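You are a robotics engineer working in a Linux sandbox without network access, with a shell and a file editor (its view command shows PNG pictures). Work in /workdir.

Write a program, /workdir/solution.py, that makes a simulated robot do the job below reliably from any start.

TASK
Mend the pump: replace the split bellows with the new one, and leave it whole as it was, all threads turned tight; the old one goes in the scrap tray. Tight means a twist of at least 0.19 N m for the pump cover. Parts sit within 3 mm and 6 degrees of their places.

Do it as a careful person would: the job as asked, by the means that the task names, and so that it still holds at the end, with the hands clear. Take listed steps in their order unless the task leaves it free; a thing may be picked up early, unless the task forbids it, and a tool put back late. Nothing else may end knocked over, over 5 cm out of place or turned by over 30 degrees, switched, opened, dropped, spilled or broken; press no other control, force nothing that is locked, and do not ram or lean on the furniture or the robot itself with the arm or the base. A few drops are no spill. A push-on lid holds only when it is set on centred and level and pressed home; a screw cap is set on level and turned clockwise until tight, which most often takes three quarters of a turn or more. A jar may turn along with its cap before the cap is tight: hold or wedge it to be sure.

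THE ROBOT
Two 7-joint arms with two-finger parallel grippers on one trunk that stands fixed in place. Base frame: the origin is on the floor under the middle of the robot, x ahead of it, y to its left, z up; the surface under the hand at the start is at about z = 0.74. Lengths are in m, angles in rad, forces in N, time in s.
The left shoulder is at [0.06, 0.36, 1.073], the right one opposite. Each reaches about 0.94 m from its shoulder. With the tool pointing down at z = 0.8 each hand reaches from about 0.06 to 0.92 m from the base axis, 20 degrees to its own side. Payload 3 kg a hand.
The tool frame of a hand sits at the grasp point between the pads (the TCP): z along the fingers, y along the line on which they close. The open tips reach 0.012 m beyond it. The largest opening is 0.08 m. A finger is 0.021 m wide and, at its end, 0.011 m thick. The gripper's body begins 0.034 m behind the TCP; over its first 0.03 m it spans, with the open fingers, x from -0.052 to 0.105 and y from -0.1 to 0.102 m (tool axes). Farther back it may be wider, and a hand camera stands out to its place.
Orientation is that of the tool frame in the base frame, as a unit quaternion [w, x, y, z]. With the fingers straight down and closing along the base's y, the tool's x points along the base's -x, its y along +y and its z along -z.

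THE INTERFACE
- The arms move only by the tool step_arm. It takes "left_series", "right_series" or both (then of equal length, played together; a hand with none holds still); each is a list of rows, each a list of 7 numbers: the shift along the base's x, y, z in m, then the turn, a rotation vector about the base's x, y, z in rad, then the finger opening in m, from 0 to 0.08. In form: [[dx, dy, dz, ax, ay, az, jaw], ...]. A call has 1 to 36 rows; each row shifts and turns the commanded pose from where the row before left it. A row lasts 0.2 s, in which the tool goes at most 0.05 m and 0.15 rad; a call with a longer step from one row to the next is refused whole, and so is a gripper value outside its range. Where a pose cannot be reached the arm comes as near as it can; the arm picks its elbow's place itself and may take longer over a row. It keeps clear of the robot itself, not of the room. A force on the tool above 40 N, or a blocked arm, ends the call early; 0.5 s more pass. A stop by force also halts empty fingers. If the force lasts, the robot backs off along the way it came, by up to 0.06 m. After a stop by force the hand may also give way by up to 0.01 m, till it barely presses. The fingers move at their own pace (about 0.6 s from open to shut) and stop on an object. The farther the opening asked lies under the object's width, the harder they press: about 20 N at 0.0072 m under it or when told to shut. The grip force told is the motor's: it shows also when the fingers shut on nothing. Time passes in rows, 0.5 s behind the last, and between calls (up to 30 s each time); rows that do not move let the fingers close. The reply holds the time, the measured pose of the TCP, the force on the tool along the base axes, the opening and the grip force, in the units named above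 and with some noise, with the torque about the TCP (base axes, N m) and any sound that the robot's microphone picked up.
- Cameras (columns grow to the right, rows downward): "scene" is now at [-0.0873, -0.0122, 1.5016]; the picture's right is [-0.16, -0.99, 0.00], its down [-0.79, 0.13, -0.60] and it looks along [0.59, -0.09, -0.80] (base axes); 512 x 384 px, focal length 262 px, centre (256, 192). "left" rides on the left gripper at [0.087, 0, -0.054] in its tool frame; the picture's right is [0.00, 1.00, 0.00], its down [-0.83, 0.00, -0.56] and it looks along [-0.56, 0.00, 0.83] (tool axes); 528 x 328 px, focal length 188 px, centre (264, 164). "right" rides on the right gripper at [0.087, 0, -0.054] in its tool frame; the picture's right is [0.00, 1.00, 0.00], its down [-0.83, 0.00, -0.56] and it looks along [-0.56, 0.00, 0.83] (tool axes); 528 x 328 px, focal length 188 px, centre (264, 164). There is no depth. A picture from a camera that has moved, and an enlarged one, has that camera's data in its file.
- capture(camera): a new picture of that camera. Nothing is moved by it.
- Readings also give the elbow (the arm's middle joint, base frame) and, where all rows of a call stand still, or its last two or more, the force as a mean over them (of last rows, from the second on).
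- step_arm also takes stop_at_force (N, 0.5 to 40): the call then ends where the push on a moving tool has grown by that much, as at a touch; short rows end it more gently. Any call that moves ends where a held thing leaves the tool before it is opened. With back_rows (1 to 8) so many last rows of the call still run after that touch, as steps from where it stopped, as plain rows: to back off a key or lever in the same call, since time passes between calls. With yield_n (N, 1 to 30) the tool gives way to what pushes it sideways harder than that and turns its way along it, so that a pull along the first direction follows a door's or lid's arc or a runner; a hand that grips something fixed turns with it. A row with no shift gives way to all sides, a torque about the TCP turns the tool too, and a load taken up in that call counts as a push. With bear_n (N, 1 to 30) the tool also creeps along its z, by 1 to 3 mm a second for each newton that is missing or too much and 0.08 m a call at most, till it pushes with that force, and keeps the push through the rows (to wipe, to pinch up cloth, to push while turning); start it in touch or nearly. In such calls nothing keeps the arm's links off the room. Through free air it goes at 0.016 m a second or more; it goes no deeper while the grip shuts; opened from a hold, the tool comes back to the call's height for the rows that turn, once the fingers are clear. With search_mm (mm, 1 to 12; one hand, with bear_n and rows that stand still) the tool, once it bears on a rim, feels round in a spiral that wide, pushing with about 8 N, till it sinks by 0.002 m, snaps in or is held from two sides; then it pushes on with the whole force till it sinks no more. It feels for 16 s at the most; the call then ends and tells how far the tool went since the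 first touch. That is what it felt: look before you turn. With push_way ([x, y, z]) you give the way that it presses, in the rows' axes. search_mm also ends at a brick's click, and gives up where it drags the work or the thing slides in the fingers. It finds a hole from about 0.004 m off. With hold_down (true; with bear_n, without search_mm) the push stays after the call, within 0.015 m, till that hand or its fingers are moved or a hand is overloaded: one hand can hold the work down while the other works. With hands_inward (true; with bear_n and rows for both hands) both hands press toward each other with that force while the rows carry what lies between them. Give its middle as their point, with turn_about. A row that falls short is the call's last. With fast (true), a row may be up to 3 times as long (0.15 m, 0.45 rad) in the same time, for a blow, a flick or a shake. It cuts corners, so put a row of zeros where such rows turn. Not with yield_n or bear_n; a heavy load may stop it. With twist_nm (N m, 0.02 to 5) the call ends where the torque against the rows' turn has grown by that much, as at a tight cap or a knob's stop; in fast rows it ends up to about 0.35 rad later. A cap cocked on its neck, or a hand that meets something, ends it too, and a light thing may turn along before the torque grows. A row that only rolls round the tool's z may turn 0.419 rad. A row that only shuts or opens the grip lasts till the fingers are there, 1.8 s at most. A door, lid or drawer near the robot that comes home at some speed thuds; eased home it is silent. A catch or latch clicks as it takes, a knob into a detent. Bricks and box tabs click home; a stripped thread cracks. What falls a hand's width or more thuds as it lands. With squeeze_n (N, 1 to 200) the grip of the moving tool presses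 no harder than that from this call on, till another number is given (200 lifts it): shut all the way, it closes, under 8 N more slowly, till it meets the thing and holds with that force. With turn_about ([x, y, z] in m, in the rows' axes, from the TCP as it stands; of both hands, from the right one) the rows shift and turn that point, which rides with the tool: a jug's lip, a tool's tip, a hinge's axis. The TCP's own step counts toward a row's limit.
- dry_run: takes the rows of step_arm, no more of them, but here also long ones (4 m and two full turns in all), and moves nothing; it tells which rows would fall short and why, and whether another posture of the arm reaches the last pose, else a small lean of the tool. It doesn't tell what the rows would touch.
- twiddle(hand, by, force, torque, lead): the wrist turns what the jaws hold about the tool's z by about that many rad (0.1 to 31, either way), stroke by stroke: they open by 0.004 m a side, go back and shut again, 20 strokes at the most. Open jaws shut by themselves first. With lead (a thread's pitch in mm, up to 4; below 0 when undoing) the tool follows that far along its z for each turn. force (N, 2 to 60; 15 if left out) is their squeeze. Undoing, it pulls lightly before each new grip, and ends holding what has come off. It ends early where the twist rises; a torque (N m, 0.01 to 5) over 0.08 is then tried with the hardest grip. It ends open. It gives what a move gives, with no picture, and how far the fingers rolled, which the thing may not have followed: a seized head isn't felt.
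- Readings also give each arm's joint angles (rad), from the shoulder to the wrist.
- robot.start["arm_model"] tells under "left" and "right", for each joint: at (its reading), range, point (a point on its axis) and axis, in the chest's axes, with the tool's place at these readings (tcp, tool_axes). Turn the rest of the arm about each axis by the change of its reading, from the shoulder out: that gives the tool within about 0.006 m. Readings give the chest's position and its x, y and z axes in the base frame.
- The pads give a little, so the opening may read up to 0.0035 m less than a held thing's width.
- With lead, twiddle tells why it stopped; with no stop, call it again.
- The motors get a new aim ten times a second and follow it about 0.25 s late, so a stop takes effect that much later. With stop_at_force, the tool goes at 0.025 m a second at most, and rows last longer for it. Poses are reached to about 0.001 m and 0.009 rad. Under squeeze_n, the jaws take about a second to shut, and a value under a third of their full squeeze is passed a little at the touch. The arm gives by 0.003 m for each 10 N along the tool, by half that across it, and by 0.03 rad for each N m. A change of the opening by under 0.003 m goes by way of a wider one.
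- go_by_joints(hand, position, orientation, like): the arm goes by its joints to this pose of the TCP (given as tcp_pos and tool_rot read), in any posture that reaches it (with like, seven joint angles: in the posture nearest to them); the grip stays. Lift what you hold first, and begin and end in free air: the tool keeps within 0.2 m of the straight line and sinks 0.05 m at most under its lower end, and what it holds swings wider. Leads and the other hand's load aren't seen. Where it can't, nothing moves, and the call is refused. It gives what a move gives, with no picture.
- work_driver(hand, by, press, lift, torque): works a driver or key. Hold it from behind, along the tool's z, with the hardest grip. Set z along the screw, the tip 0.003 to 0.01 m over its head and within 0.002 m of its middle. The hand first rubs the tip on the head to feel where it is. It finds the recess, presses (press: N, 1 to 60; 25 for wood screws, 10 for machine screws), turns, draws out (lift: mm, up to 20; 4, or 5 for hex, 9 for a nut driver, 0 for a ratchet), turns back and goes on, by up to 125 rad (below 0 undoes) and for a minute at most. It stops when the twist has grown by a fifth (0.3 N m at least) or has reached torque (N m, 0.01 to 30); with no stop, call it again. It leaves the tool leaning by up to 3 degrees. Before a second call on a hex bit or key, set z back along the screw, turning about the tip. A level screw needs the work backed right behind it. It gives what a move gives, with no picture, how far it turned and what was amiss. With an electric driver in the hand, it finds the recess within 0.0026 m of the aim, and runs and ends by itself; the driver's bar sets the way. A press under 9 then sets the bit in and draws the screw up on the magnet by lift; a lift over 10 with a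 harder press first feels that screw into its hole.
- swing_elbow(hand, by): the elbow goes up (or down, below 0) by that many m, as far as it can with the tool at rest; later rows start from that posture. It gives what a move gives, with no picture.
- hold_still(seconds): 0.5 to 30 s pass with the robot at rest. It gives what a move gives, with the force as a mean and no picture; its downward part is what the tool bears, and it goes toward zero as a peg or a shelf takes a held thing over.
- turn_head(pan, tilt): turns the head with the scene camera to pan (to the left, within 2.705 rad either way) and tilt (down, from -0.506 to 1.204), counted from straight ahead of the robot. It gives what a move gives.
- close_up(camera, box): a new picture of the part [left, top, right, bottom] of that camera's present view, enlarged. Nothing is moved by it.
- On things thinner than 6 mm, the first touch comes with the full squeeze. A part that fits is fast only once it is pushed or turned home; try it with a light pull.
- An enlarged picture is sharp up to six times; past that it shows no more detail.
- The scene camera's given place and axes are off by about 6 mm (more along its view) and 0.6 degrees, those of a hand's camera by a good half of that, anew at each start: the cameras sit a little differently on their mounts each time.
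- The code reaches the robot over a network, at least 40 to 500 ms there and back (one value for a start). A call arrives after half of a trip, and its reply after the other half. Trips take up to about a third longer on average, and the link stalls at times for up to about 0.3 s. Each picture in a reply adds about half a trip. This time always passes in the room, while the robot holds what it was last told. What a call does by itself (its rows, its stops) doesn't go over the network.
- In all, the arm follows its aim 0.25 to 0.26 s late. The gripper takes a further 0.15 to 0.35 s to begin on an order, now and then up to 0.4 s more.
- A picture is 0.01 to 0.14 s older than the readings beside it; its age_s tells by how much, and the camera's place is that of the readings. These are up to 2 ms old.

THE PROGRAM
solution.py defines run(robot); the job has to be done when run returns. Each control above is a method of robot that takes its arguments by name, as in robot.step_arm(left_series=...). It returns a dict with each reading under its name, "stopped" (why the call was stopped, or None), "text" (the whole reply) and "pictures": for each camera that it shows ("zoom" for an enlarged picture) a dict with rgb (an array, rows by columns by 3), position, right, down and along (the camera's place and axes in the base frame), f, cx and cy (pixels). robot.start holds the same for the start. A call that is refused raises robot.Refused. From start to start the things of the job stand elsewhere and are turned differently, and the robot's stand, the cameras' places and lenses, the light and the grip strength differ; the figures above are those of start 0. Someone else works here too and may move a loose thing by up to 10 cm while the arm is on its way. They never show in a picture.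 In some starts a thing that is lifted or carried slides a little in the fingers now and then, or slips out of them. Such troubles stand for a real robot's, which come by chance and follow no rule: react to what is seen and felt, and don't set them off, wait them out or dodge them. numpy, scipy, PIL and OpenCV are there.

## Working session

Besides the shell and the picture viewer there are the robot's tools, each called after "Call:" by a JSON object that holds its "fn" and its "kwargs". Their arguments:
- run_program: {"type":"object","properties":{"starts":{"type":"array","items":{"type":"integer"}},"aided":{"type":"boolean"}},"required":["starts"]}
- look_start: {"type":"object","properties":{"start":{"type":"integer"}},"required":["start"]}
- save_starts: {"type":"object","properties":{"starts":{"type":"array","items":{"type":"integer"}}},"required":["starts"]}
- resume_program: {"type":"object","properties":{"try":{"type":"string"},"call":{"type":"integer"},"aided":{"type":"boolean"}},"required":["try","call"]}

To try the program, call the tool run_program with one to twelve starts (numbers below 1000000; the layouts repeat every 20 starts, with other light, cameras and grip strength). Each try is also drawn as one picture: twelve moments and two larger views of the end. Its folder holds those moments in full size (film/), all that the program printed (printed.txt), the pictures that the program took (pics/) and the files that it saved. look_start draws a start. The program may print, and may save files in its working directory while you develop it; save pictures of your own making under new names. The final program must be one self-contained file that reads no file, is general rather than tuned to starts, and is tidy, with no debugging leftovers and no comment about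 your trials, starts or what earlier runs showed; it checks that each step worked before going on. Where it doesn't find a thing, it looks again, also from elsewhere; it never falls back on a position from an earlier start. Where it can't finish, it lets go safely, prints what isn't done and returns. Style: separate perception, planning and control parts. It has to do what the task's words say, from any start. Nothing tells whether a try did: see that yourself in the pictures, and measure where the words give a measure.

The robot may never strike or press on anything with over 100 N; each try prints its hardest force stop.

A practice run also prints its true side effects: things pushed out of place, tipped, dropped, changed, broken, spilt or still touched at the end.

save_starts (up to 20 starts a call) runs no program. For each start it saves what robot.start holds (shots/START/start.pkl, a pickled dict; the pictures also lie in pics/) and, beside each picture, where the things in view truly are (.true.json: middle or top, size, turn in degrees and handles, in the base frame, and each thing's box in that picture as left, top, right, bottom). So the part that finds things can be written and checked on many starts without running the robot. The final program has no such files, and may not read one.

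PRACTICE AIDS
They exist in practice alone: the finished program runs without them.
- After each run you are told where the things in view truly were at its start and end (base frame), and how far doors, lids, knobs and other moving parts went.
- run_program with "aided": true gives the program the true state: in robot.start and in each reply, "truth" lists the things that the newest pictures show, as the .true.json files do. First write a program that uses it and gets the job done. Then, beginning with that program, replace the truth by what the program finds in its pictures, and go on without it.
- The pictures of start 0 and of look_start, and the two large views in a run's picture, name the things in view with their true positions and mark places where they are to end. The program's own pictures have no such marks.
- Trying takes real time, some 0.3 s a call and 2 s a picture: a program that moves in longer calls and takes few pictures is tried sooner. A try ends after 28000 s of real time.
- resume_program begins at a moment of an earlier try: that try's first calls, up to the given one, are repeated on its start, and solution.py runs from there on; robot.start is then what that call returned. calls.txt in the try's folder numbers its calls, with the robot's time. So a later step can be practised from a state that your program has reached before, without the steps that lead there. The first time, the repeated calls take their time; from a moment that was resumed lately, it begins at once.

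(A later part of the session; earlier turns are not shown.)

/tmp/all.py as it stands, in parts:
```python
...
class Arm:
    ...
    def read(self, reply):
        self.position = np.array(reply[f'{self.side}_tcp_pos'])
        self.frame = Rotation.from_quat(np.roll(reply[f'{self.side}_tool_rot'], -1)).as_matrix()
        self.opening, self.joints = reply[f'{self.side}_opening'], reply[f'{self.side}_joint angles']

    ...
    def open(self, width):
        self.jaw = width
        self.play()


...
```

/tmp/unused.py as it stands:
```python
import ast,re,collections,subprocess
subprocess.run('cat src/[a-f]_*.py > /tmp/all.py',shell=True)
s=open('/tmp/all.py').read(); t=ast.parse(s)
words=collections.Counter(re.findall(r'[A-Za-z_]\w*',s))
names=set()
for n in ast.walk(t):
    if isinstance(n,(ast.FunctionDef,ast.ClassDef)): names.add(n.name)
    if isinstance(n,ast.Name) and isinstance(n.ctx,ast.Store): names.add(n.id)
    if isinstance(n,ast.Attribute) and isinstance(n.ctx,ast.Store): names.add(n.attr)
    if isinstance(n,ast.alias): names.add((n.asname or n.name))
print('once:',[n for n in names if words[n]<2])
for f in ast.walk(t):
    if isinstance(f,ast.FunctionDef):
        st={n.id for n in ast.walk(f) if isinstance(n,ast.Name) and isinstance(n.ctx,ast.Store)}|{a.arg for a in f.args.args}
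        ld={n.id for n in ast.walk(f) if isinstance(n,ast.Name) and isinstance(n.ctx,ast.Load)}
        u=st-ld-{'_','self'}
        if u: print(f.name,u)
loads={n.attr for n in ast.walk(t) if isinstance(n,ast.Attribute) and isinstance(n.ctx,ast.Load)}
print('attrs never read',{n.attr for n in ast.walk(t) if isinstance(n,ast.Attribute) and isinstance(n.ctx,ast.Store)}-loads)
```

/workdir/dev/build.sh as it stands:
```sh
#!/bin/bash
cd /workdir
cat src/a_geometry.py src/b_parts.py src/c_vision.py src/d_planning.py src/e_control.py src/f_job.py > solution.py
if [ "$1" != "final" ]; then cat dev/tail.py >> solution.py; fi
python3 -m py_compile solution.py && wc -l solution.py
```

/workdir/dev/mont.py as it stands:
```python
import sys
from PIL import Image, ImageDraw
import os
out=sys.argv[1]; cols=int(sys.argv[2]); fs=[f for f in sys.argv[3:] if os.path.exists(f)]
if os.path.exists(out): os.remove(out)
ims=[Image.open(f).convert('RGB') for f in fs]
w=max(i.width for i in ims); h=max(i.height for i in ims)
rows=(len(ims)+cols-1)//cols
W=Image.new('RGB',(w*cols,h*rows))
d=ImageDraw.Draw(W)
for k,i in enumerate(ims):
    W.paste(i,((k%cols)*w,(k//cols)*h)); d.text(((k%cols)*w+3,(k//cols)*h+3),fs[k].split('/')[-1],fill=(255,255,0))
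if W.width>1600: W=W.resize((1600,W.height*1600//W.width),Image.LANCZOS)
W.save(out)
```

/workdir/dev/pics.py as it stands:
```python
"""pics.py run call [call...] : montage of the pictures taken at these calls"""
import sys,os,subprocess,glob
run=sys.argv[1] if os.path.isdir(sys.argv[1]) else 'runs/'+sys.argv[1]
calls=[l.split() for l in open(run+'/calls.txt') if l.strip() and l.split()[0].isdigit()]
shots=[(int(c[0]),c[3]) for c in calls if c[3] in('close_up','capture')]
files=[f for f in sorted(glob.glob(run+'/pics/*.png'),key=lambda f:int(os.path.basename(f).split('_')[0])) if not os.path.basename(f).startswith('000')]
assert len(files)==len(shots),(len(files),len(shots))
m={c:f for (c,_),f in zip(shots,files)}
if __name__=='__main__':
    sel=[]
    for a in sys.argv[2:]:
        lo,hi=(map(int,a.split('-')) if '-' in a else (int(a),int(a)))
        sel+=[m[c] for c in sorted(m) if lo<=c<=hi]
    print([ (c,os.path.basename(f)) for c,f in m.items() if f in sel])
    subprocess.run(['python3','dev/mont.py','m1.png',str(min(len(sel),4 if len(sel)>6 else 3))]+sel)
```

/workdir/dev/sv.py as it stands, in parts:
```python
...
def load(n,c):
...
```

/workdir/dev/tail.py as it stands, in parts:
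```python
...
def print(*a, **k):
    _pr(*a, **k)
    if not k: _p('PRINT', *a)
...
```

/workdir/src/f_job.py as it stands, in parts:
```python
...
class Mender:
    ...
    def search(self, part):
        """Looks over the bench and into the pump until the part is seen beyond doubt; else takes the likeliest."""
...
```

```bash
cd /workdir; python3 - <<'EOF'
import glob,re,collections,numpy as np
G=collections.defaultdict(list)
for f in sorted(glob.glob('runs/0[234]*/log.txt')):
    if '046_' in f or '045_' in f: continue
    L=open(f).read().split('\n'); built=False
    for i,l in enumerate(L):
        if 'PUT_IN new bellows' in l: built=True
        m=re.search(r"colour (.*) \[.* housing \((\S+) (\S+) ",l)
        k=re.search(r"-> find \(\[(\S+), (\S+), (\S+)\], 'tilt (\d+)",L[i-1])
        if built and m and k:
            d=np.hypot(float(k.group(1))-float(m.group(2)),float(k.group(2))-float(m.group(3)))*1000
            if d<6 and int(k.group(4))<4: G[m.group(1)].append(d)
for p,v in G.items(): print(p,len(v),np.percentile(v,[0,50,90,97,100]).round(1))
EOF
```

```text
new bellows 59 [0.1 0.6 1.8 2.  2.2]
pressure plate 46 [0.1 0.6 1.2 1.6 1.7]
vent valve 47 [0.  0.8 1.3 1.8 1.8]
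valve spring 46 [0.1 0.9 1.4 1.6 1.9]
pump button 40 [0.3 0.8 1.5 2.2 2.5]
pump cover 111 [0.  0.3 1.2 1.5 2. ]
```

```bash
cd /workdir; dev/build.sh final; awk 'length>120' solution.py; python3 /tmp/unused.py; grep -n "GUIDES\|note_shifts" solution.py; cp solution.py dev/final_v4.py; rm -rf dev/src_v4; cp -r src dev/src_v4
```

```text
1658 solution.py
once: []
edges {'eye'}
attrs never read set()
```

Call:
{"fn": "run_program", "kwargs": {"starts": [34,35,36,37,38,39,40,41,42,43]}}

```text
start 34: the program ran to its end; ended at 684 s after 449 calls; force stops 0; side effects: none; picture: runs/048_start34/film.png
truly, at the start (base frame, m): new bellows middle [0.658, 0.114, 0.763], turned -164.0 degrees; pump button middle [0.53, -0.12, 0.818], turned -90.0 degrees; pump cover middle [0.53, -0.12, 0.814], turned -90.0 degrees; scrap tray top [0.454, 0.079, 0.744], turned -85.0 degrees; pump lid housing middle [0.52, -0.12, 0.779], turned -90.0 degrees; scrap tray middle [0.454, 0.079, 0.755], turned -85.0 degrees; leaflet middle [0.896, -0.147, 0.873], turned -83.0 degrees; spare stopper middle [0.5, -0.65, 0.755], turned 90.0 degrees
truly, at the end (base frame, m): new bellows middle [0.53, -0.117, 0.778], turned -165.0 degrees; pump button middle [0.53, -0.118, 0.818], turned -87.0 degrees; pump cover middle [0.529, -0.119, 0.814], turned -25.0 degrees; split bellows middle [0.455, 0.077, 0.767], turned -89.0 degrees; scrap tray top [0.454, 0.079, 0.744], turned -85.0 degrees; spare stopper middle [0.5, -0.65, 0.755], turned 90.0 degrees; cream spares box left inner wall middle [0.507, -0.772, 0.741], turned to 0.0 degrees (shut 90.0, open 0.0); cream spares box left wall top middle [0.507, -0.804, 0.741], turned to 0.0 degrees (shut 90.0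, open 0.0)
truly, parts that move: cream spares box left inner wall turns from 90 (shut) to 0 (open) degrees: 0 at the start, 0 to 0 on the way, 0 at the end; cream spares box left back ear turns from 90 (shut) to 0 (open) degrees: 0 at the start, 0 to 0 on the way, 0 at the end; cream spares box left outer wall turns from 90 (shut) to 0 (open) degrees: -0 at the start, -0 to -0 on the way, -0 at the end; cream spares box left lid wing turns from 90 (shut) to 0 (open) degrees: 0 at the start, 0 to 0 on the way, 0 at the end; cream spares box left front ear turns from 90 (shut) to 0 (open) degrees: -0 at the start, -0 to -0 on the way, -0 at the end; cream spares box left wall top turns from 90 (shut) to 0 (open) degrees: 0 at the start, 0 to 0 on the way, 0 at the end
Once more: the new bellows is not before the fingers.
The pump is mended.

start 35: the program ran to its end; ended at 658 s after 406 calls; force stops 0; side effects: none; picture: runs/048_start35/film.png
truly, at the start (base frame, m): new bellows middle [0.741, -0.051, 0.763], turned 12.0 degrees; pump button middle [0.63, -0.22, 0.818], turned -90.0 degrees; pump cover middle [0.63, -0.22, 0.814], turned -90.0 degrees; scrap tray top [0.555, -0.02, 0.744], turned -66.0 degrees; pump lid housing middle [0.62, -0.22, 0.779], turned -90.0 degrees; scrap tray middle [0.555, -0.02, 0.755], turned -66.0 degrees
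truly, at the end (base frame, m): new bellows middle [0.629, -0.219, 0.778], turned 11.0 degrees; pump button middle [0.629, -0.219, 0.818], turned -89.0 degrees; pump cover middle [0.629, -0.219, 0.814], turned -24.0 degrees; split bellows middle [0.553, -0.022, 0.767], turned -89.0 degrees; scrap tray top [0.556, -0.02, 0.744], turned -66.0 degrees; spare stopper middle [0.6, -0.75, 0.755], turned 90.0 degrees; pump lid housing middle [0.619, -0.219, 0.779], turned -89.0 degrees
truly, parts that move: cream spares box left inner wall turns from 90 (shut) to 0 (open) degrees: 0 at the start, 0 to 0 on the way, 0 at the end; cream spares box left back ear turns from 90 (shut) to 0 (open) degrees: 0 at the start, 0 to 0 on the way, 0 at the end; cream spares box left outer wall turns from 90 (shut) to 0 (open) degrees: -0 at the start, -0 to -0 on the way, -0 at the end; cream spares box left lid wing turns from 90 (shut) to 0 (open) degrees: 0 at the start, 0 to 0 on the way, 0 at the end; cream spares box left front ear turns from 90 (shut) to 0 (open) degrees: -0 at the start, -0 to -0 on the way, -0 at the end
The pump is mended.

start 36: the program ran to its end; ended at 723 s after 426 calls; force stops 0; side effects: none; picture: runs/048_start36/film.png
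truly, at the start (base frame, m): new bellows middle [0.698, 0.002, 0.763], turned -79.0 degrees; pump button middle [0.53, -0.07, 0.818], turned -90.0 degrees; pump cover middle [0.53, -0.07, 0.814], turned -90.0 degrees; scrap tray top [0.537, 0.195, 0.744], turned -16.0 degrees; scrap tray middle [0.537, 0.195, 0.755], turned -16.0 degrees; pump lid housing middle [0.52, -0.07, 0.779], turned -90.0 degrees; spare stopper middle [0.5, -0.6, 0.755], turned 90.0 degrees
truly, at the end (base frame, m): new bellows middle [0.531, -0.069, 0.778], turned -79.0 degrees; pump button middle [0.531, -0.069, 0.818], turned -89.0 degrees; pump cover middle [0.531, -0.069, 0.814], turned -23.0 degrees; split bellows middle [0.538, 0.195, 0.767], turned -89.0 degrees; scrap tray top [0.537, 0.195, 0.744], turned -16.0 degrees; spare stopper middle [0.5, -0.6, 0.755], turned 90.0 degrees; cream spares box left inner wall middle [0.507, -0.722, 0.741], turned to 0.0 degrees (shut 90.0, open 0.0); cream spares box left wall top middle [0.507, -0.754, 0.741], turned to 0.0 degrees (shut 90.0, open 0.0); cream spares box left front ear middle [0.424, -0.797, 0.741], turned to -0.0 degrees (shut 90.0, open 0.0); cream spares box left outer wall middle [0.507, -0.787, 0.741], turned to -0.0 degrees (shut 90.0, open 0.0); scrap tray middle [0.537, 0.195, 0.755], turned -16.0 degrees
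truly, parts that move: cream spares box left inner wall turns from 90 (shut) to 0 (open) degrees: 0 at the start, 0 to 0 on the way, 0 at the end; cream spares box left wall top turns from 90 (shut) to 0 (open) degrees: 0 at the start, 0 to 0 on the way, 0 at the end; cream spares box left front ear turns from 90 (shut) to 0 (open) degrees: -0 at the start, -0 to -0 on the way, -0 at the end; cream spares box left outer wall turns from 90 (shut) to 0 (open) degrees: -0 at the start, -0 to -0 on the way, -0 at the end; cream spares box left back ear turns from 90 (shut) to 0 (open) degrees: 0 at the start, 0 to 0 on the way, 0 at the end; cream spares box left lid wing turns from 90 (shut) to 0 (open) degrees: 0 at the start, 0 to 0 on the way, 0 at the end
Once more: the right arm was stopped: stopped in row 7 (right hand): the held thing left the tool; the commanded pose is now the measured one.
The pump is mended.

start 37: the program ran to its end; ended at 588 s after 403 calls; force stops 0; side effects: none; picture: runs/048_start37/film.png
truly, at the start (base frame, m): new bellows middle [0.636, 0.001, 0.763], turned -112.0 degrees; pump button middle [0.43, -0.22, 0.818], turned -90.0 degrees; pump cover middle [0.43, -0.22, 0.814], turned -90.0 degrees; scrap tray top [0.407, 0.017, 0.744], turned -67.0 degrees; pump lid housing middle [0.42, -0.22, 0.779], turned -90.0 degrees; leaflet middle [0.776, -0.298, 0.873], turned -101.0 degrees; scrap tray middle [0.407, 0.017, 0.755], turned -67.0 degrees
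truly, at the end (base frame, m): new bellows middle [0.432, -0.221, 0.778], turned -112.0 degrees; pump button middle [0.432, -0.219, 0.818], turned -86.0 degrees; pump cover middle [0.431, -0.22, 0.814], turned -22.0 degrees; split bellows middle [0.408, 0.015, 0.767], turned -90.0 degrees; scrap tray top [0.407, 0.017, 0.744], turned -67.0 degrees; pump lid housing middle [0.421, -0.22, 0.779], turned -90.0 degrees; spare stopper middle [0.4, -0.75, 0.755], turned 90.0 degrees
truly, parts that move: cream spares box left inner wall turns from 90 (shut) to 0 (open) degrees: 0 at the start, 0 to 0 on the way, 0 at the end; cream spares box left wall top turns from 90 (shut) to 0 (open) degrees: 0 at the start, 0 to 0 on the way, 0 at the end; cream spares box left back ear turns from 90 (shut) to 0 (open) degrees: 0 at the start, 0 to 0 on the way, 0 at the end; cream spares box left outer wall turns from 90 (shut) to 0 (open) degrees: -0 at the start, -0 to -0 on the way, -0 at the end; cream spares box left lid wing turns from 90 (shut) to 0 (open) degrees: 0 at the start, 0 to 0 on the way, 0 at the end; cream spares box left front ear turns from 90 (shut) to 0 (open) degrees: -0 at the start, -0 to -0 on the way, -0 at the end
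The pump is mended.

start 38: the program ran to its end; ended at 747 s after 466 calls; force stops 0; side effects: none; picture: runs/048_start38/film.png
truly, at the start (base frame, m): new bellows middle [0.757, 0.158, 0.763], turned 36.0 degrees; pump button middle [0.63, -0.02, 0.818], turned -90.0 degrees; pump cover middle [0.63, -0.02, 0.814], turned -90.0 degrees; scrap tray top [0.58, 0.178, 0.744], turned -103.0 degrees; scrap tray middle [0.58, 0.178, 0.755], turned -103.0 degrees; pump lid housing middle [0.62, -0.02, 0.779], turned -90.0 degrees
truly, at the end (base frame, m): new bellows middle [0.631, -0.022, 0.778], turned 36.0 degrees; pump button middle [0.63, -0.02, 0.818], turned -82.0 degrees; pump cover middle [0.631, -0.021, 0.814], turned -25.0 degrees; split bellows middle [0.581, 0.178, 0.767], turned -89.0 degrees; scrap tray top [0.58, 0.178, 0.744], turned -103.0 degrees; spare stopper middle [0.6, -0.55, 0.755], turned 90.0 degrees; cream spares box left inner wall middle [0.607, -0.672, 0.741], turned to 0.0 degrees (shut 90.0, open 0.0); cream spares box left front ear middle [0.524, -0.747, 0.741], turned to -0.0 degrees (shut 90.0, open 0.0); cream spares box left wall top middle [0.607, -0.704, 0.741], turned to 0.0 degrees (shut 90.0, open 0.0); cream spares box left outer wall middle [0.607, -0.737, 0.741], turned to -0.0 degrees (shut 90.0, open 0.0)
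truly, parts that move: cream spares box left inner wall turns from 90 (shut) to 0 (open) degrees: 0 at the start, 0 to 0 on the way, 0 at the end; cream spares box left front ear turns from 90 (shut) to 0 (open) degrees: -0 at the start, -0 to -0 on the way, -0 at the end; cream spares box left wall top turns from 90 (shut) to 0 (open) degrees: 0 at the start, 0 to 0 on the way, 0 at the end; cream spares box left outer wall turns from 90 (shut) to 0 (open) degrees: -0 at the start, -0 to -0 on the way, -0 at the end; cream spares box left back ear turns from 90 (shut) to 0 (open) degrees: 0 at the start, 0 to 0 on the way, 0 at the end; cream spares box left lid wing turns from 90 (shut) to 0 (open) degrees: 0 at the start, 0 to 0 on the way, 0 at the end
Once more: the pressure plate is not before the fingers.
The pump is mended.

start 39: the program ran to its end; ended at 647 s after 416 calls; force stops 0; side effects: none; picture: runs/048_start39/film.png
truly, at the start (base frame, m): new bellows middle [0.589, -0.109, 0.763], turned -94.0 degrees; pump button middle [0.43, -0.17, 0.818], turned -90.0 degrees; pump cover middle [0.43, -0.17, 0.814], turned -90.0 degrees; scrap tray top [0.474, 0.042, 0.744], turned -176.0 degrees; scrap tray middle [0.474, 0.042, 0.755], turned -176.0 degrees; pump lid housing middle [0.42, -0.17, 0.779], turned -90.0 degrees
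truly, at the end (base frame, m): new bellows middle [0.432, -0.17, 0.778], turned -94.0 degrees; pump button middle [0.432, -0.171, 0.818], turned -89.0 degrees; pump cover middle [0.431, -0.17, 0.814], turned -20.0 degrees; split bellows middle [0.474, 0.042, 0.767], turned -90.0 degrees; scrap tray top [0.474, 0.042, 0.744], turned -176.0 degrees; spare stopper middle [0.4, -0.7, 0.755], turned 90.0 degrees; pump lid housing middle [0.421, -0.17, 0.779], turned -90.0 degrees
truly, parts that move: cream spares box left inner wall turns from 90 (shut) to 0 (open) degrees: 0 at the start, 0 to 0 on the way, 0 at the end; cream spares box left back ear turns from 90 (shut) to 0 (open) degrees: 0 at the start, 0 to 0 on the way, 0 at the end; cream spares box left outer wall turns from 90 (shut) to 0 (open) degrees: -0 at the start, -0 to -0 on the way, -0 at the end; cream spares box left lid wing turns from 90 (shut) to 0 (open) degrees: 0 at the start, 0 to 0 on the way, 0 at the end; cream spares box left front ear turns from 90 (shut) to 0 (open) degrees: -0 at the start, -0 to -0 on the way, -0 at the end
Once more: the vent valve is not before the fingers.
The pump is mended.

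start 40: the program ran to its end; ended at 669 s after 397 calls; force stops 0; side effects: none; picture: runs/048_start40/film.png
truly, at the start (base frame, m): new bellows middle [0.561, -0.054, 0.763], turned -6.0 degrees; pump button middle [0.48, -0.22, 0.818], turned -90.0 degrees; pump cover middle [0.48, -0.22, 0.814], turned -90.0 degrees; scrap tray top [0.408, -0.026, 0.744], turned -92.0 degrees; leaflet middle [0.761, -0.082, 0.873], turned -83.0 degrees; scrap tray middle [0.408, -0.026, 0.755], turned -92.0 degrees; pump lid housing middle [0.47, -0.22, 0.779], turned -90.0 degrees
truly, at the end (base frame, m): new bellows middle [0.481, -0.22, 0.778], turned -7.0 degrees; pump button middle [0.48, -0.22, 0.818], turned -89.0 degrees; pump cover middle [0.48, -0.22, 0.814], turned -23.0 degrees; split bellows middle [0.408, -0.025, 0.767], turned -89.0 degrees; scrap tray top [0.408, -0.026, 0.744], turned -92.0 degrees; spare stopper middle [0.45, -0.75, 0.755], turned 90.0 degrees; pump lid housing middle [0.47, -0.22, 0.779], turned -89.0 degrees
truly, parts that move: cream spares box left inner wall turns from 90 (shut) to 0 (open) degrees: 0 at the start, 0 to 0 on the way, 0 at the end; cream spares box left wall top turns from 90 (shut) to 0 (open) degrees: 0 at the start, 0 to 0 on the way, 0 at the end; cream spares box left back ear turns from 90 (shut) to 0 (open) degrees: 0 at the start, 0 to 0 on the way, 0 at the end; cream spares box left outer wall turns from 90 (shut) to 0 (open) degrees: -0 at the start, -0 to -0 on the way, -0 at the end; cream spares box left lid wing turns from 90 (shut) to 0 (open) degrees: 0 at the start, 0 to 0 on the way, 0 at the end; cream spares box left front ear turns from 90 (shut) to 0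 (open) degrees: -0 at the start, -0 to -0 on the way, -0 at the end
The pump is mended.

start 41: the program ran to its end; ended at 740 s after 435 calls; force stops 0; side effects: none; picture: runs/048_start41/film.png
truly, at the start (base frame, m): new bellows middle [0.704, 0.146, 0.763], turned -143.0 degrees; pump button middle [0.58, -0.02, 0.818], turned -90.0 degrees; pump cover middle [0.58, -0.02, 0.814], turned -90.0 degrees; scrap tray top [0.484, 0.154, 0.744], turned -84.0 degrees; scrap tray middle [0.484, 0.154, 0.755], turned -84.0 degrees; pump lid housing middle [0.57, -0.02, 0.779], turned -90.0 degrees
truly, at the end (base frame, m): new bellows middle [0.579, -0.019, 0.778], turned -143.0 degrees; pump button middle [0.579, -0.02, 0.818], turned -88.0 degrees; pump cover middle [0.579, -0.02, 0.814], turned -23.0 degrees; split bellows middle [0.483, 0.154, 0.767], turned -89.0 degrees; scrap tray top [0.484, 0.154, 0.744], turned -84.0 degrees; spare stopper middle [0.55, -0.55, 0.755], turned 90.0 degrees; cream spares box left inner wall middle [0.557, -0.672, 0.741], turned to 0.0 degrees (shut 90.0, open 0.0); cream spares box left wall top middle [0.557, -0.704, 0.741], turned to 0.0 degrees (shut 90.0, open 0.0); cream spares box left front ear middle [0.474, -0.747, 0.741], turned to -0.0 degrees (shut 90.0, open 0.0); cream spares box left outer wall middle [0.557, -0.737, 0.741], turned to -0.0 degrees (shut 90.0, open 0.0)
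truly, parts that move: cream spares box left inner wall turns from 90 (shut) to 0 (open) degrees: 0 at the start, 0 to 0 on the way, 0 at the end; cream spares box left wall top turns from 90 (shut) to 0 (open) degrees: 0 at the start, 0 to 0 on the way, 0 at the end; cream spares box left front ear turns from 90 (shut) to 0 (open) degrees: -0 at the start, -0 to -0 on the way, -0 at the end; cream spares box left outer wall turns from 90 (shut) to 0 (open) degrees: -0 at the start, -0 to -0 on the way, -0 at the end; cream spares box left back ear turns from 90 (shut) to 0 (open) degrees: 0 at the start, 0 to 0 on the way, 0 at the end; cream spares box left lid wing turns from 90 (shut) to 0 (open) degrees: 0 at the start, 0 to 0 on the way, 0 at the end
The pump is mended.

start 42: the program ran to its end; ended at 757 s after 420 calls; force stops 0; side effects: none; picture: runs/048_start42/film.png
truly, at the start (base frame, m): new bellows middle [0.584, 0.164, 0.763], turned 28.0 degrees; pump button middle [0.43, -0.07, 0.818], turned -90.0 degrees; pump cover middle [0.43, -0.07, 0.814], turned -90.0 degrees; scrap tray top [0.427, 0.122, 0.744], turned -82.0 degrees; scrap tray middle [0.427, 0.122, 0.755], turned -82.0 degrees; pump lid housing middle [0.42, -0.07, 0.779], turned -90.0 degrees; leaflet middle [0.774, -0.003, 0.873], turned -93.0 degrees
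truly, at the end (base frame, m): new bellows middle [0.431, -0.072, 0.778], turned 27.0 degrees; pump button middle [0.43, -0.072, 0.818], turned -96.0 degrees; pump cover middle [0.43, -0.071, 0.814], turned -24.0 degrees; split bellows middle [0.427, 0.122, 0.767], turned -90.0 degrees; scrap tray top [0.427, 0.122, 0.744], turned -82.0 degrees; spare stopper middle [0.4, -0.6, 0.755], turned 90.0 degrees; cream spares box left inner wall middle [0.407, -0.722, 0.741], turned to 0.0 degrees (shut 90.0, open 0.0); cream spares box left wall top middle [0.407, -0.754, 0.741], turned to 0.0 degrees (shut 90.0, open 0.0); cream spares box left outer wall middle [0.407, -0.787, 0.741], turned to -0.0 degrees (shut 90.0, open 0.0); cream spares box left back ear middle [0.489, -0.797, 0.741], turned to 0.0 degrees (shut 90.0, open 0.0); cream spares box left front ear middle [0.324, -0.797, 0.741], turned to -0.0 degrees (shut 90.0, open 0.0)
truly, parts that move: cream spares box left inner wall turns from 90 (shut) to 0 (open) degrees: 0 at the start, 0 to 0 on the way, 0 at the end; cream spares box left outer wall turns from 90 (shut) to 0 (open) degrees: -0 at the start, -0 to -0 on the way, -0 at the end; cream spares box left back ear turns from 90 (shut) to 0 (open) degrees: 0 at the start, 0 to 0 on the way, 0 at the end; cream spares box left front ear turns from 90 (shut) to 0 (open) degrees: -0 at the start, -0 to -0 on the way, -0 at the end; cream spares box left lid wing turns from 90 (shut) to 0 (open) degrees: 0 at the start, 0 to 0 on the way, 0 at the end; cream spares box left wall top turns from 90 (shut) to 0 (open) degrees: 0 at the start, 0 to 0 on the way, 0 at the end
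The pump is mended.

start 43: the program ran to its end; ended at 828 s after 568 calls; force stops 0; side effects: none; picture: runs/048_start43/film.png
truly, at the start (base frame, m): new bellows middle [0.702, 0.114, 0.763], turned 7.0 degrees; pump button middle [0.63, -0.07, 0.818], turned -90.0 degrees; pump cover middle [0.63, -0.07, 0.814], turned -90.0 degrees; scrap tray top [0.56, 0.207, 0.744], turned -98.0 degrees; pump lid housing middle [0.62, -0.07, 0.779], turned -90.0 degrees; scrap tray middle [0.56, 0.207, 0.755], turned -98.0 degrees
truly, at the end (base frame, m): new bellows middle [0.629, -0.069, 0.778], turned 7.0 degrees; pump button middle [0.63, -0.069, 0.818], turned -88.0 degrees; pump cover middle [0.629, -0.069, 0.814], turned -21.0 degrees; split bellows middle [0.56, 0.207, 0.767], turned -89.0 degrees; scrap tray top [0.56, 0.207, 0.744], turned -98.0 degrees; spare stopper middle [0.6, -0.6, 0.755], turned 90.0 degrees; cream spares box left inner wall middle [0.607, -0.722, 0.741], turned to 0.0 degrees (shut 90.0, open 0.0); scrap tray middle [0.56, 0.207, 0.755], turned -98.0 degrees; cream spares box left front ear middle [0.524, -0.797, 0.741], turned to -0.0 degrees (shut 90.0, open 0.0); cream spares box left wall top middle [0.607, -0.754, 0.741], turned to 0.0 degrees (shut 90.0, open 0.0)
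truly, parts that move: cream spares box left inner wall turns from 90 (shut) to 0 (open) degrees: 0 at the start, 0 to 0 on the way, 0 at the end; cream spares box left wall top turns from 90 (shut) to 0 (open) degrees: 0 at the start, 0 to 0 on the way, 0 at the end; cream spares box left front ear turns from 90 (shut) to 0 (open) degrees: -0 at the start, -0 to -0 on the way, -0 at the end; cream spares box left back ear turns from 90 (shut) to 0 (open) degrees: 0 at the start, 0 to 0 on the way, 0 at the end; cream spares box left outer wall turns from 90 (shut) to 0 (open) degrees: -0 at the start, -0 to -0 on the way, -0 at the end; cream spares box left lid wing turns from 90 (shut) to 0 (open) degrees: 0 at the start, 0 to 0 on the way, 0 at the end
The pump is mended.
```

View /workdir/runs/048_start36/film.png

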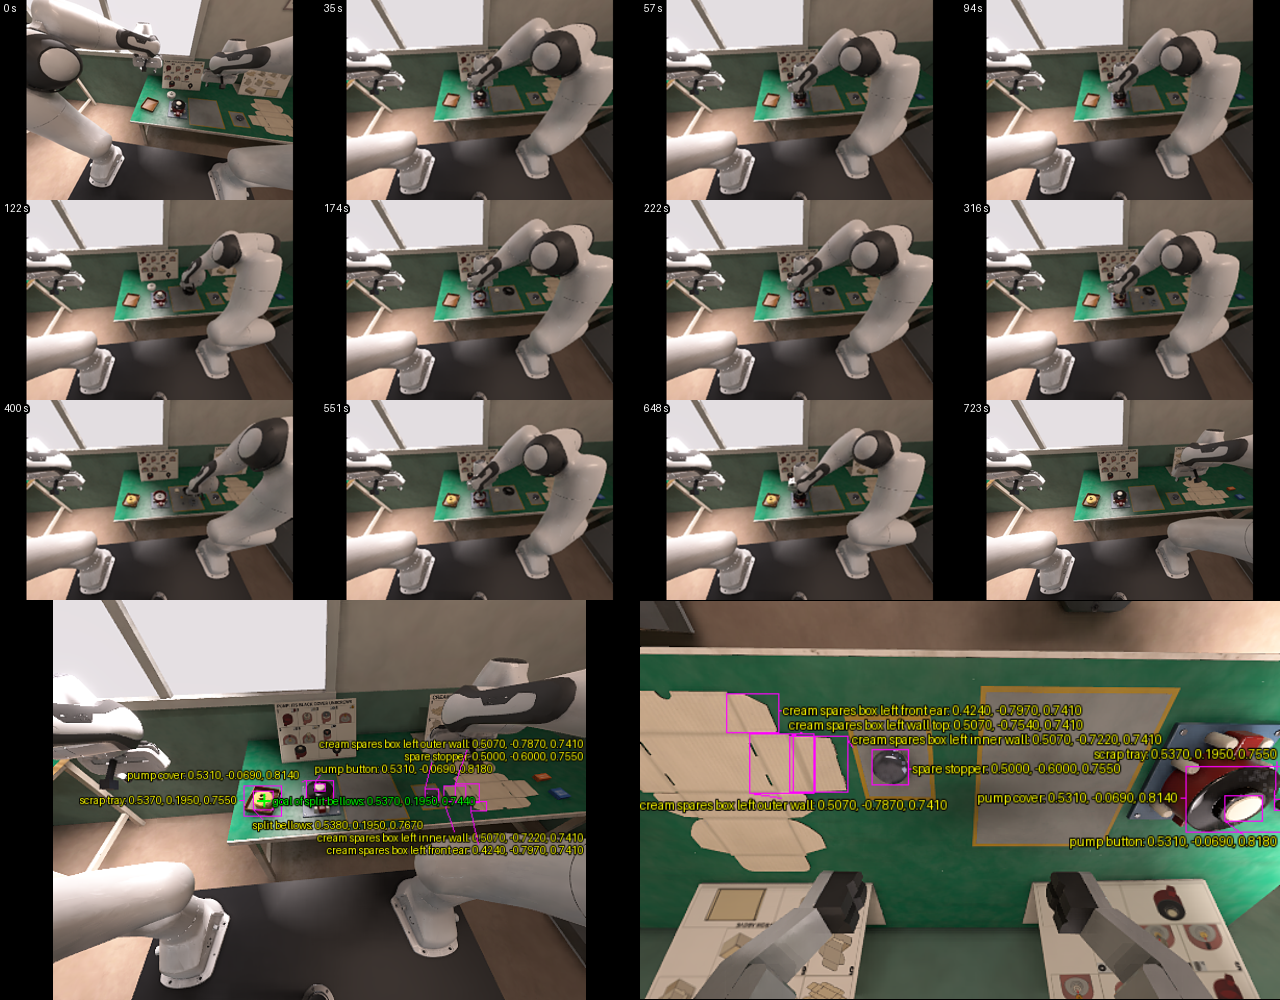

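View /workdir/runs/048_start43/film.png

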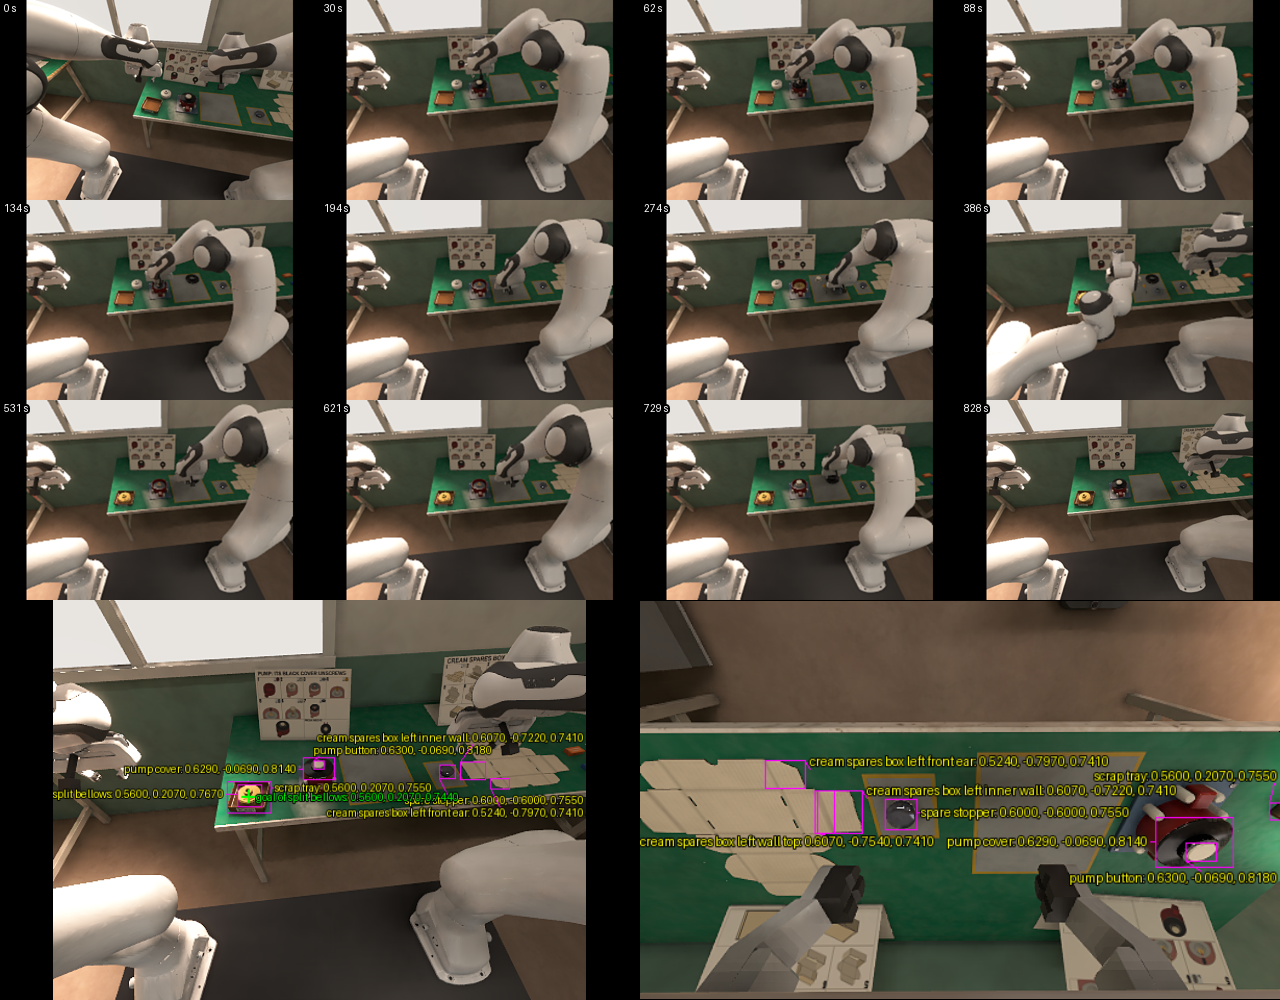

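```bash
cd /workdir; cat dev/seated.py | head -30; ls runs/048_start43 runs/048_start43/film | head -40; ls runs/047_start3/pics | tail -5; cat shots/26/pics/000_left.true.json | head -c 1200
```

```text
# offsets of each part from the housing as measured by the last look at it
import re,sys,glob,numpy as np
for d in sorted(sum((glob.glob('runs/'+p+'*') for p in sys.argv[1:]),[])):
    L=open(d+'/log.txt').read().split('\n'); res={}
    for i,l in enumerate(L):
        m=re.search(r'colour ([a-z ]+) \[.*housing \((\S+) (\S+) (\S+)',l)
        if m:
            f=re.search(r'find \(\[(.*?)\], .tilt (\d+)',L[i-1]); p=np.array(f.group(1).split(','),float); h=np.array(m.groups()[1:],float)
            res[m.group(1)]='%.1f/%s'%(np.linalg.norm(p[:2]-h[:2])*1000,f.group(2))
    print(d[5:],{k.split()[-1]:v for k,v in res.items() if k!='split bellows'})
runs/048_start43:
calls.txt
film
film.png
pics
printed.txt
solution.py

runs/048_start43/film:
00_0s.png
01_30s.png
02_62s.png
03_88s.png
04_134s.png
05_194s.png
06_274s.png
07_386s.png
08_531s.png
09_621s.png
10_729s.png
11_828s.png
474_zoom.png
476_zoom.json
476_zoom.png
477_zoom.json
477_zoom.png
{"time_s": 0.0, "things": [{"name": "new bellows", "centre": [0.68, 0.187, 0.763], "size": [0.088, 0.088, 0.046], "yaw": 58.0, "tilt": 0, "foot_top_z": [0.74, 0.786], "box": [206, 80, 251, 126]}, {"name": "pump button", "centre": [0.53, -0.07, 0.818], "size": [0.052, 0.051, 0.024], "yaw": -90.0, "tilt": 0, "foot_top_z": [0.806, 0.83], "box": [0, 0, 35, 26]}, {"name": "pump cover", "centre": [0.53, -0.07, 0.814], "size": [0.12, 0.12, 0.026], "yaw": -90.0, "tilt": 0, "foot_top_z": [0.801, 0.827], "box": [0, 0, 78, 57]}, {"name": "scrap tray", "top": [0.462, 0.201, 0.744], "size": [0.134, 0.124], "yaw": -102.0}, {"name": "pump lid housing",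 "centre": [0.52, -0.07, 0.779], "size": [0.12, 0.168, 0.058], "yaw": -90.0, "tilt": 0, "foot_top_z": [0.75, 0.808], "box": [59, 0, 104, 64]}, {"name": "scrap tray", "centre": [0.462, 0.201, 0.755], "size": [0.14, 0.13, 0.03], "yaw": -102.0, "tilt": 0, "foot_top_z": [0.74, 0.77], "box": [189, 0, 265, 18]}, {"name": "leaflet", "centre": [0.894, 0.025, 0.873], "size": [0.42, 0.193, 0.265], "yaw": -86.0, "tilt": 0, "foot_top_z": [0.74, 1.005], "box": [24, 145, 258, 299]}]}
```

```bash
cd /workdir; python3 - <<'EOF'
import glob,os,json,numpy as np
for run in sorted(glob.glob('runs/048_start*')):
    calls=[l.split() for l in open(run+'/calls.txt') if l.strip() and l.split()[0].isdigit()]
    shots=[int(c[0]) for c in calls if c[3] in('close_up','capture')]
    files=[f for f in sorted(glob.glob(run+'/pics/*.png'),key=lambda f:int(os.path.basename(f).split('_')[0])) if not os.path.basename(f).startswith('000')]
    gaps=np.diff([0]+shots)
    print(run[5:],len(calls),'pictures',len(shots),'longest stretches without a picture',sorted([(int(g),s) for g,s in zip(gaps,shots)],reverse=True)[:9])
EOF
python3 dev/pics.py 048_start43 330-525 | tr ',' '\n' | wc -l
```

```text
048_start34 449 pictures 122 longest stretches without a picture [(34, 441), (23, 47), (14, 403), (14, 266), (13, 374), (13, 320), (13, 184), (12, 156), (12, 128)]
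048_start35 406 pictures 112 longest stretches without a picture [(31, 398), (29, 53), (14, 290), (13, 264), (13, 213), (12, 238), (12, 137), (12, 82), (11, 315)]
048_start36 426 pictures 128 longest stretches without a picture [(35, 417), (25, 49), (13, 104), (11, 354), (11, 309), (11, 285), (10, 378), (10, 151), (9, 330)]
048_start37 403 pictures 112 longest stretches without a picture [(32, 395), (25, 49), (14, 360), (14, 136), (14, 106), (13, 330), (13, 302), (10, 253), (10, 230)]
048_start38 466 pictures 132 longest stretches without a picture [(36, 458), (25, 49), (14, 183), (12, 418), (12, 365), (12, 339), (11, 391), (11, 207), (11, 130)]
048_start39 416 pictures 120 longest stretches without a picture [(34, 408), (26, 50), (13, 345), (13, 319), (13, 101), (12, 292), (12, 222), (11, 371), (11, 247)]
048_start40 397 pictures 112 longest stretches without a picture [(35, 389), (23, 47), (14, 351), (14, 251), (14, 78), (13, 225), (12, 300), (10, 323), (10, 275)]
048_start41 435 pictures 117 longest stretches without a picture [(36, 427), (25, 49), (17, 335), (15, 214), (14, 362), (14, 81), (12, 281), (11, 252), (11, 161)]
048_start42 420 pictures 112 longest stretches without a picture [(36, 412), (27, 51), (15, 343), (14, 315), (14, 264), (14, 238), (13, 108), (12, 373), (12, 289)]
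048_start43 568 pictures 152 longest stretches without a picture [(35, 560), (29, 53), (17, 493), (15, 434), (15, 136), (14, 402), (14, 290), (14, 190), (13, 371)]
108
```

```bash
cd /workdir; python3 - <<'EOF'
import glob,os,json,numpy as np,subprocess
run='runs/048_start43'
calls=[l.split() for l in open(run+'/calls.txt') if l.strip() and l.split()[0].isdigit()]
shots=[int(c[0]) for c in calls if c[3] in('close_up','capture')]
files=[f for f in sorted(glob.glob(run+'/pics/*.png'),key=lambda f:int(os.path.basename(f).split('_')[0])) if not os.path.basename(f).startswith('000')]
sel=[(c,f) for c,f in zip(shots,files) if c>262 and json.load(open(f[:-4]+'.json'))['position'][1]>-0.12 and c<525]
print([c for c,f in sel])
subprocess.run(['python3','dev/mont.py','m1.png','6']+[f for c,f in sel])
EOF
```

```text
[276, 290, 291, 304, 316, 317, 330, 341, 342, 344, 345, 347, 350, 355, 374, 375, 388, 402, 403, 405, 406, 408, 411, 414, 416, 437, 438, 451, 462, 463, 476, 493, 494, 510, 521, 522, 524]
```

View /workdir/m1.png

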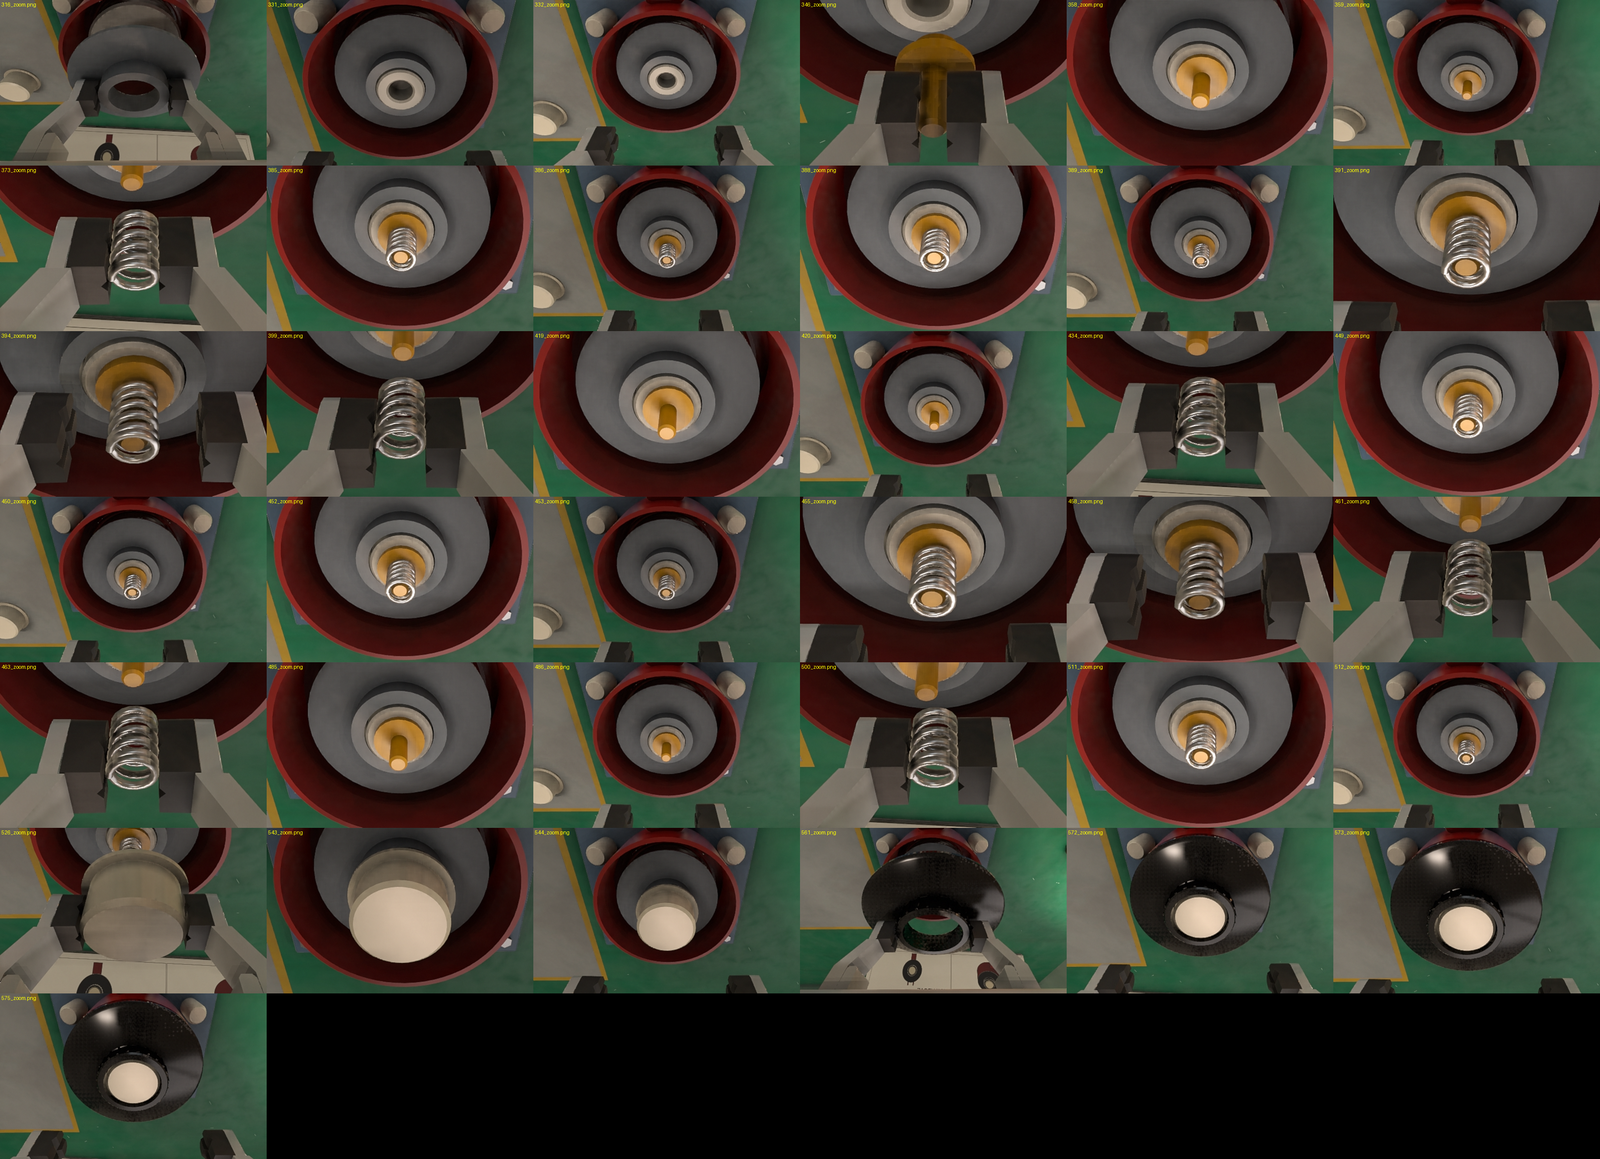

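Call:
{"fn": "save_starts", "kwargs": {"starts": [24,25,27,29,30,31,32,33,34,35,36,37,38,39,40,41,42,43]}}

```text
shots/24: start.pkl, pics/000_scene.true.json, pics/000_right.true.json, pics/000_left.true.json
shots/25: start.pkl, pics/000_scene.true.json, pics/000_right.true.json, pics/000_left.true.json
shots/27: start.pkl, pics/000_scene.true.json, pics/000_right.true.json, pics/000_left.true.json
shots/29: start.pkl, pics/000_scene.true.json, pics/000_right.true.json, pics/000_left.true.json
shots/30: start.pkl, pics/000_scene.true.json, pics/000_right.true.json, pics/000_left.true.json
shots/31: start.pkl, pics/000_scene.true.json, pics/000_right.true.json, pics/000_left.true.json
shots/32: start.pkl, pics/000_scene.true.json, pics/000_right.true.json, pics/000_left.true.json
shots/33: start.pkl, pics/000_scene.true.json, pics/000_right.true.json, pics/000_left.true.json
shots/34: start.pkl, pics/000_scene.true.json, pics/000_right.true.json, pics/000_left.true.json
shots/35: start.pkl, pics/000_scene.true.json, pics/000_right.true.json, pics/000_left.true.json
shots/36: start.pkl, pics/000_scene.true.json, pics/000_right.true.json, pics/000_left.true.json
shots/37: start.pkl, pics/000_scene.true.json, pics/000_right.true.json, pics/000_left.true.json
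shots/38: start.pkl, pics/000_scene.true.json, pics/000_right.true.json, pics/000_left.true.json
shots/39: start.pkl, pics/000_scene.true.json, pics/000_right.true.json, pics/000_left.true.json
shots/40: start.pkl, pics/000_scene.true.json, pics/000_right.true.json, pics/000_left.true.json
shots/41: start.pkl, pics/000_scene.true.json, pics/000_right.true.json, pics/000_left.true.json
shots/42: start.pkl, pics/000_scene.true.json, pics/000_right.true.json, pics/000_left.true.json
shots/43: start.pkl, pics/000_scene.true.json, pics/000_right.true.json, pics/000_left.true.json
```

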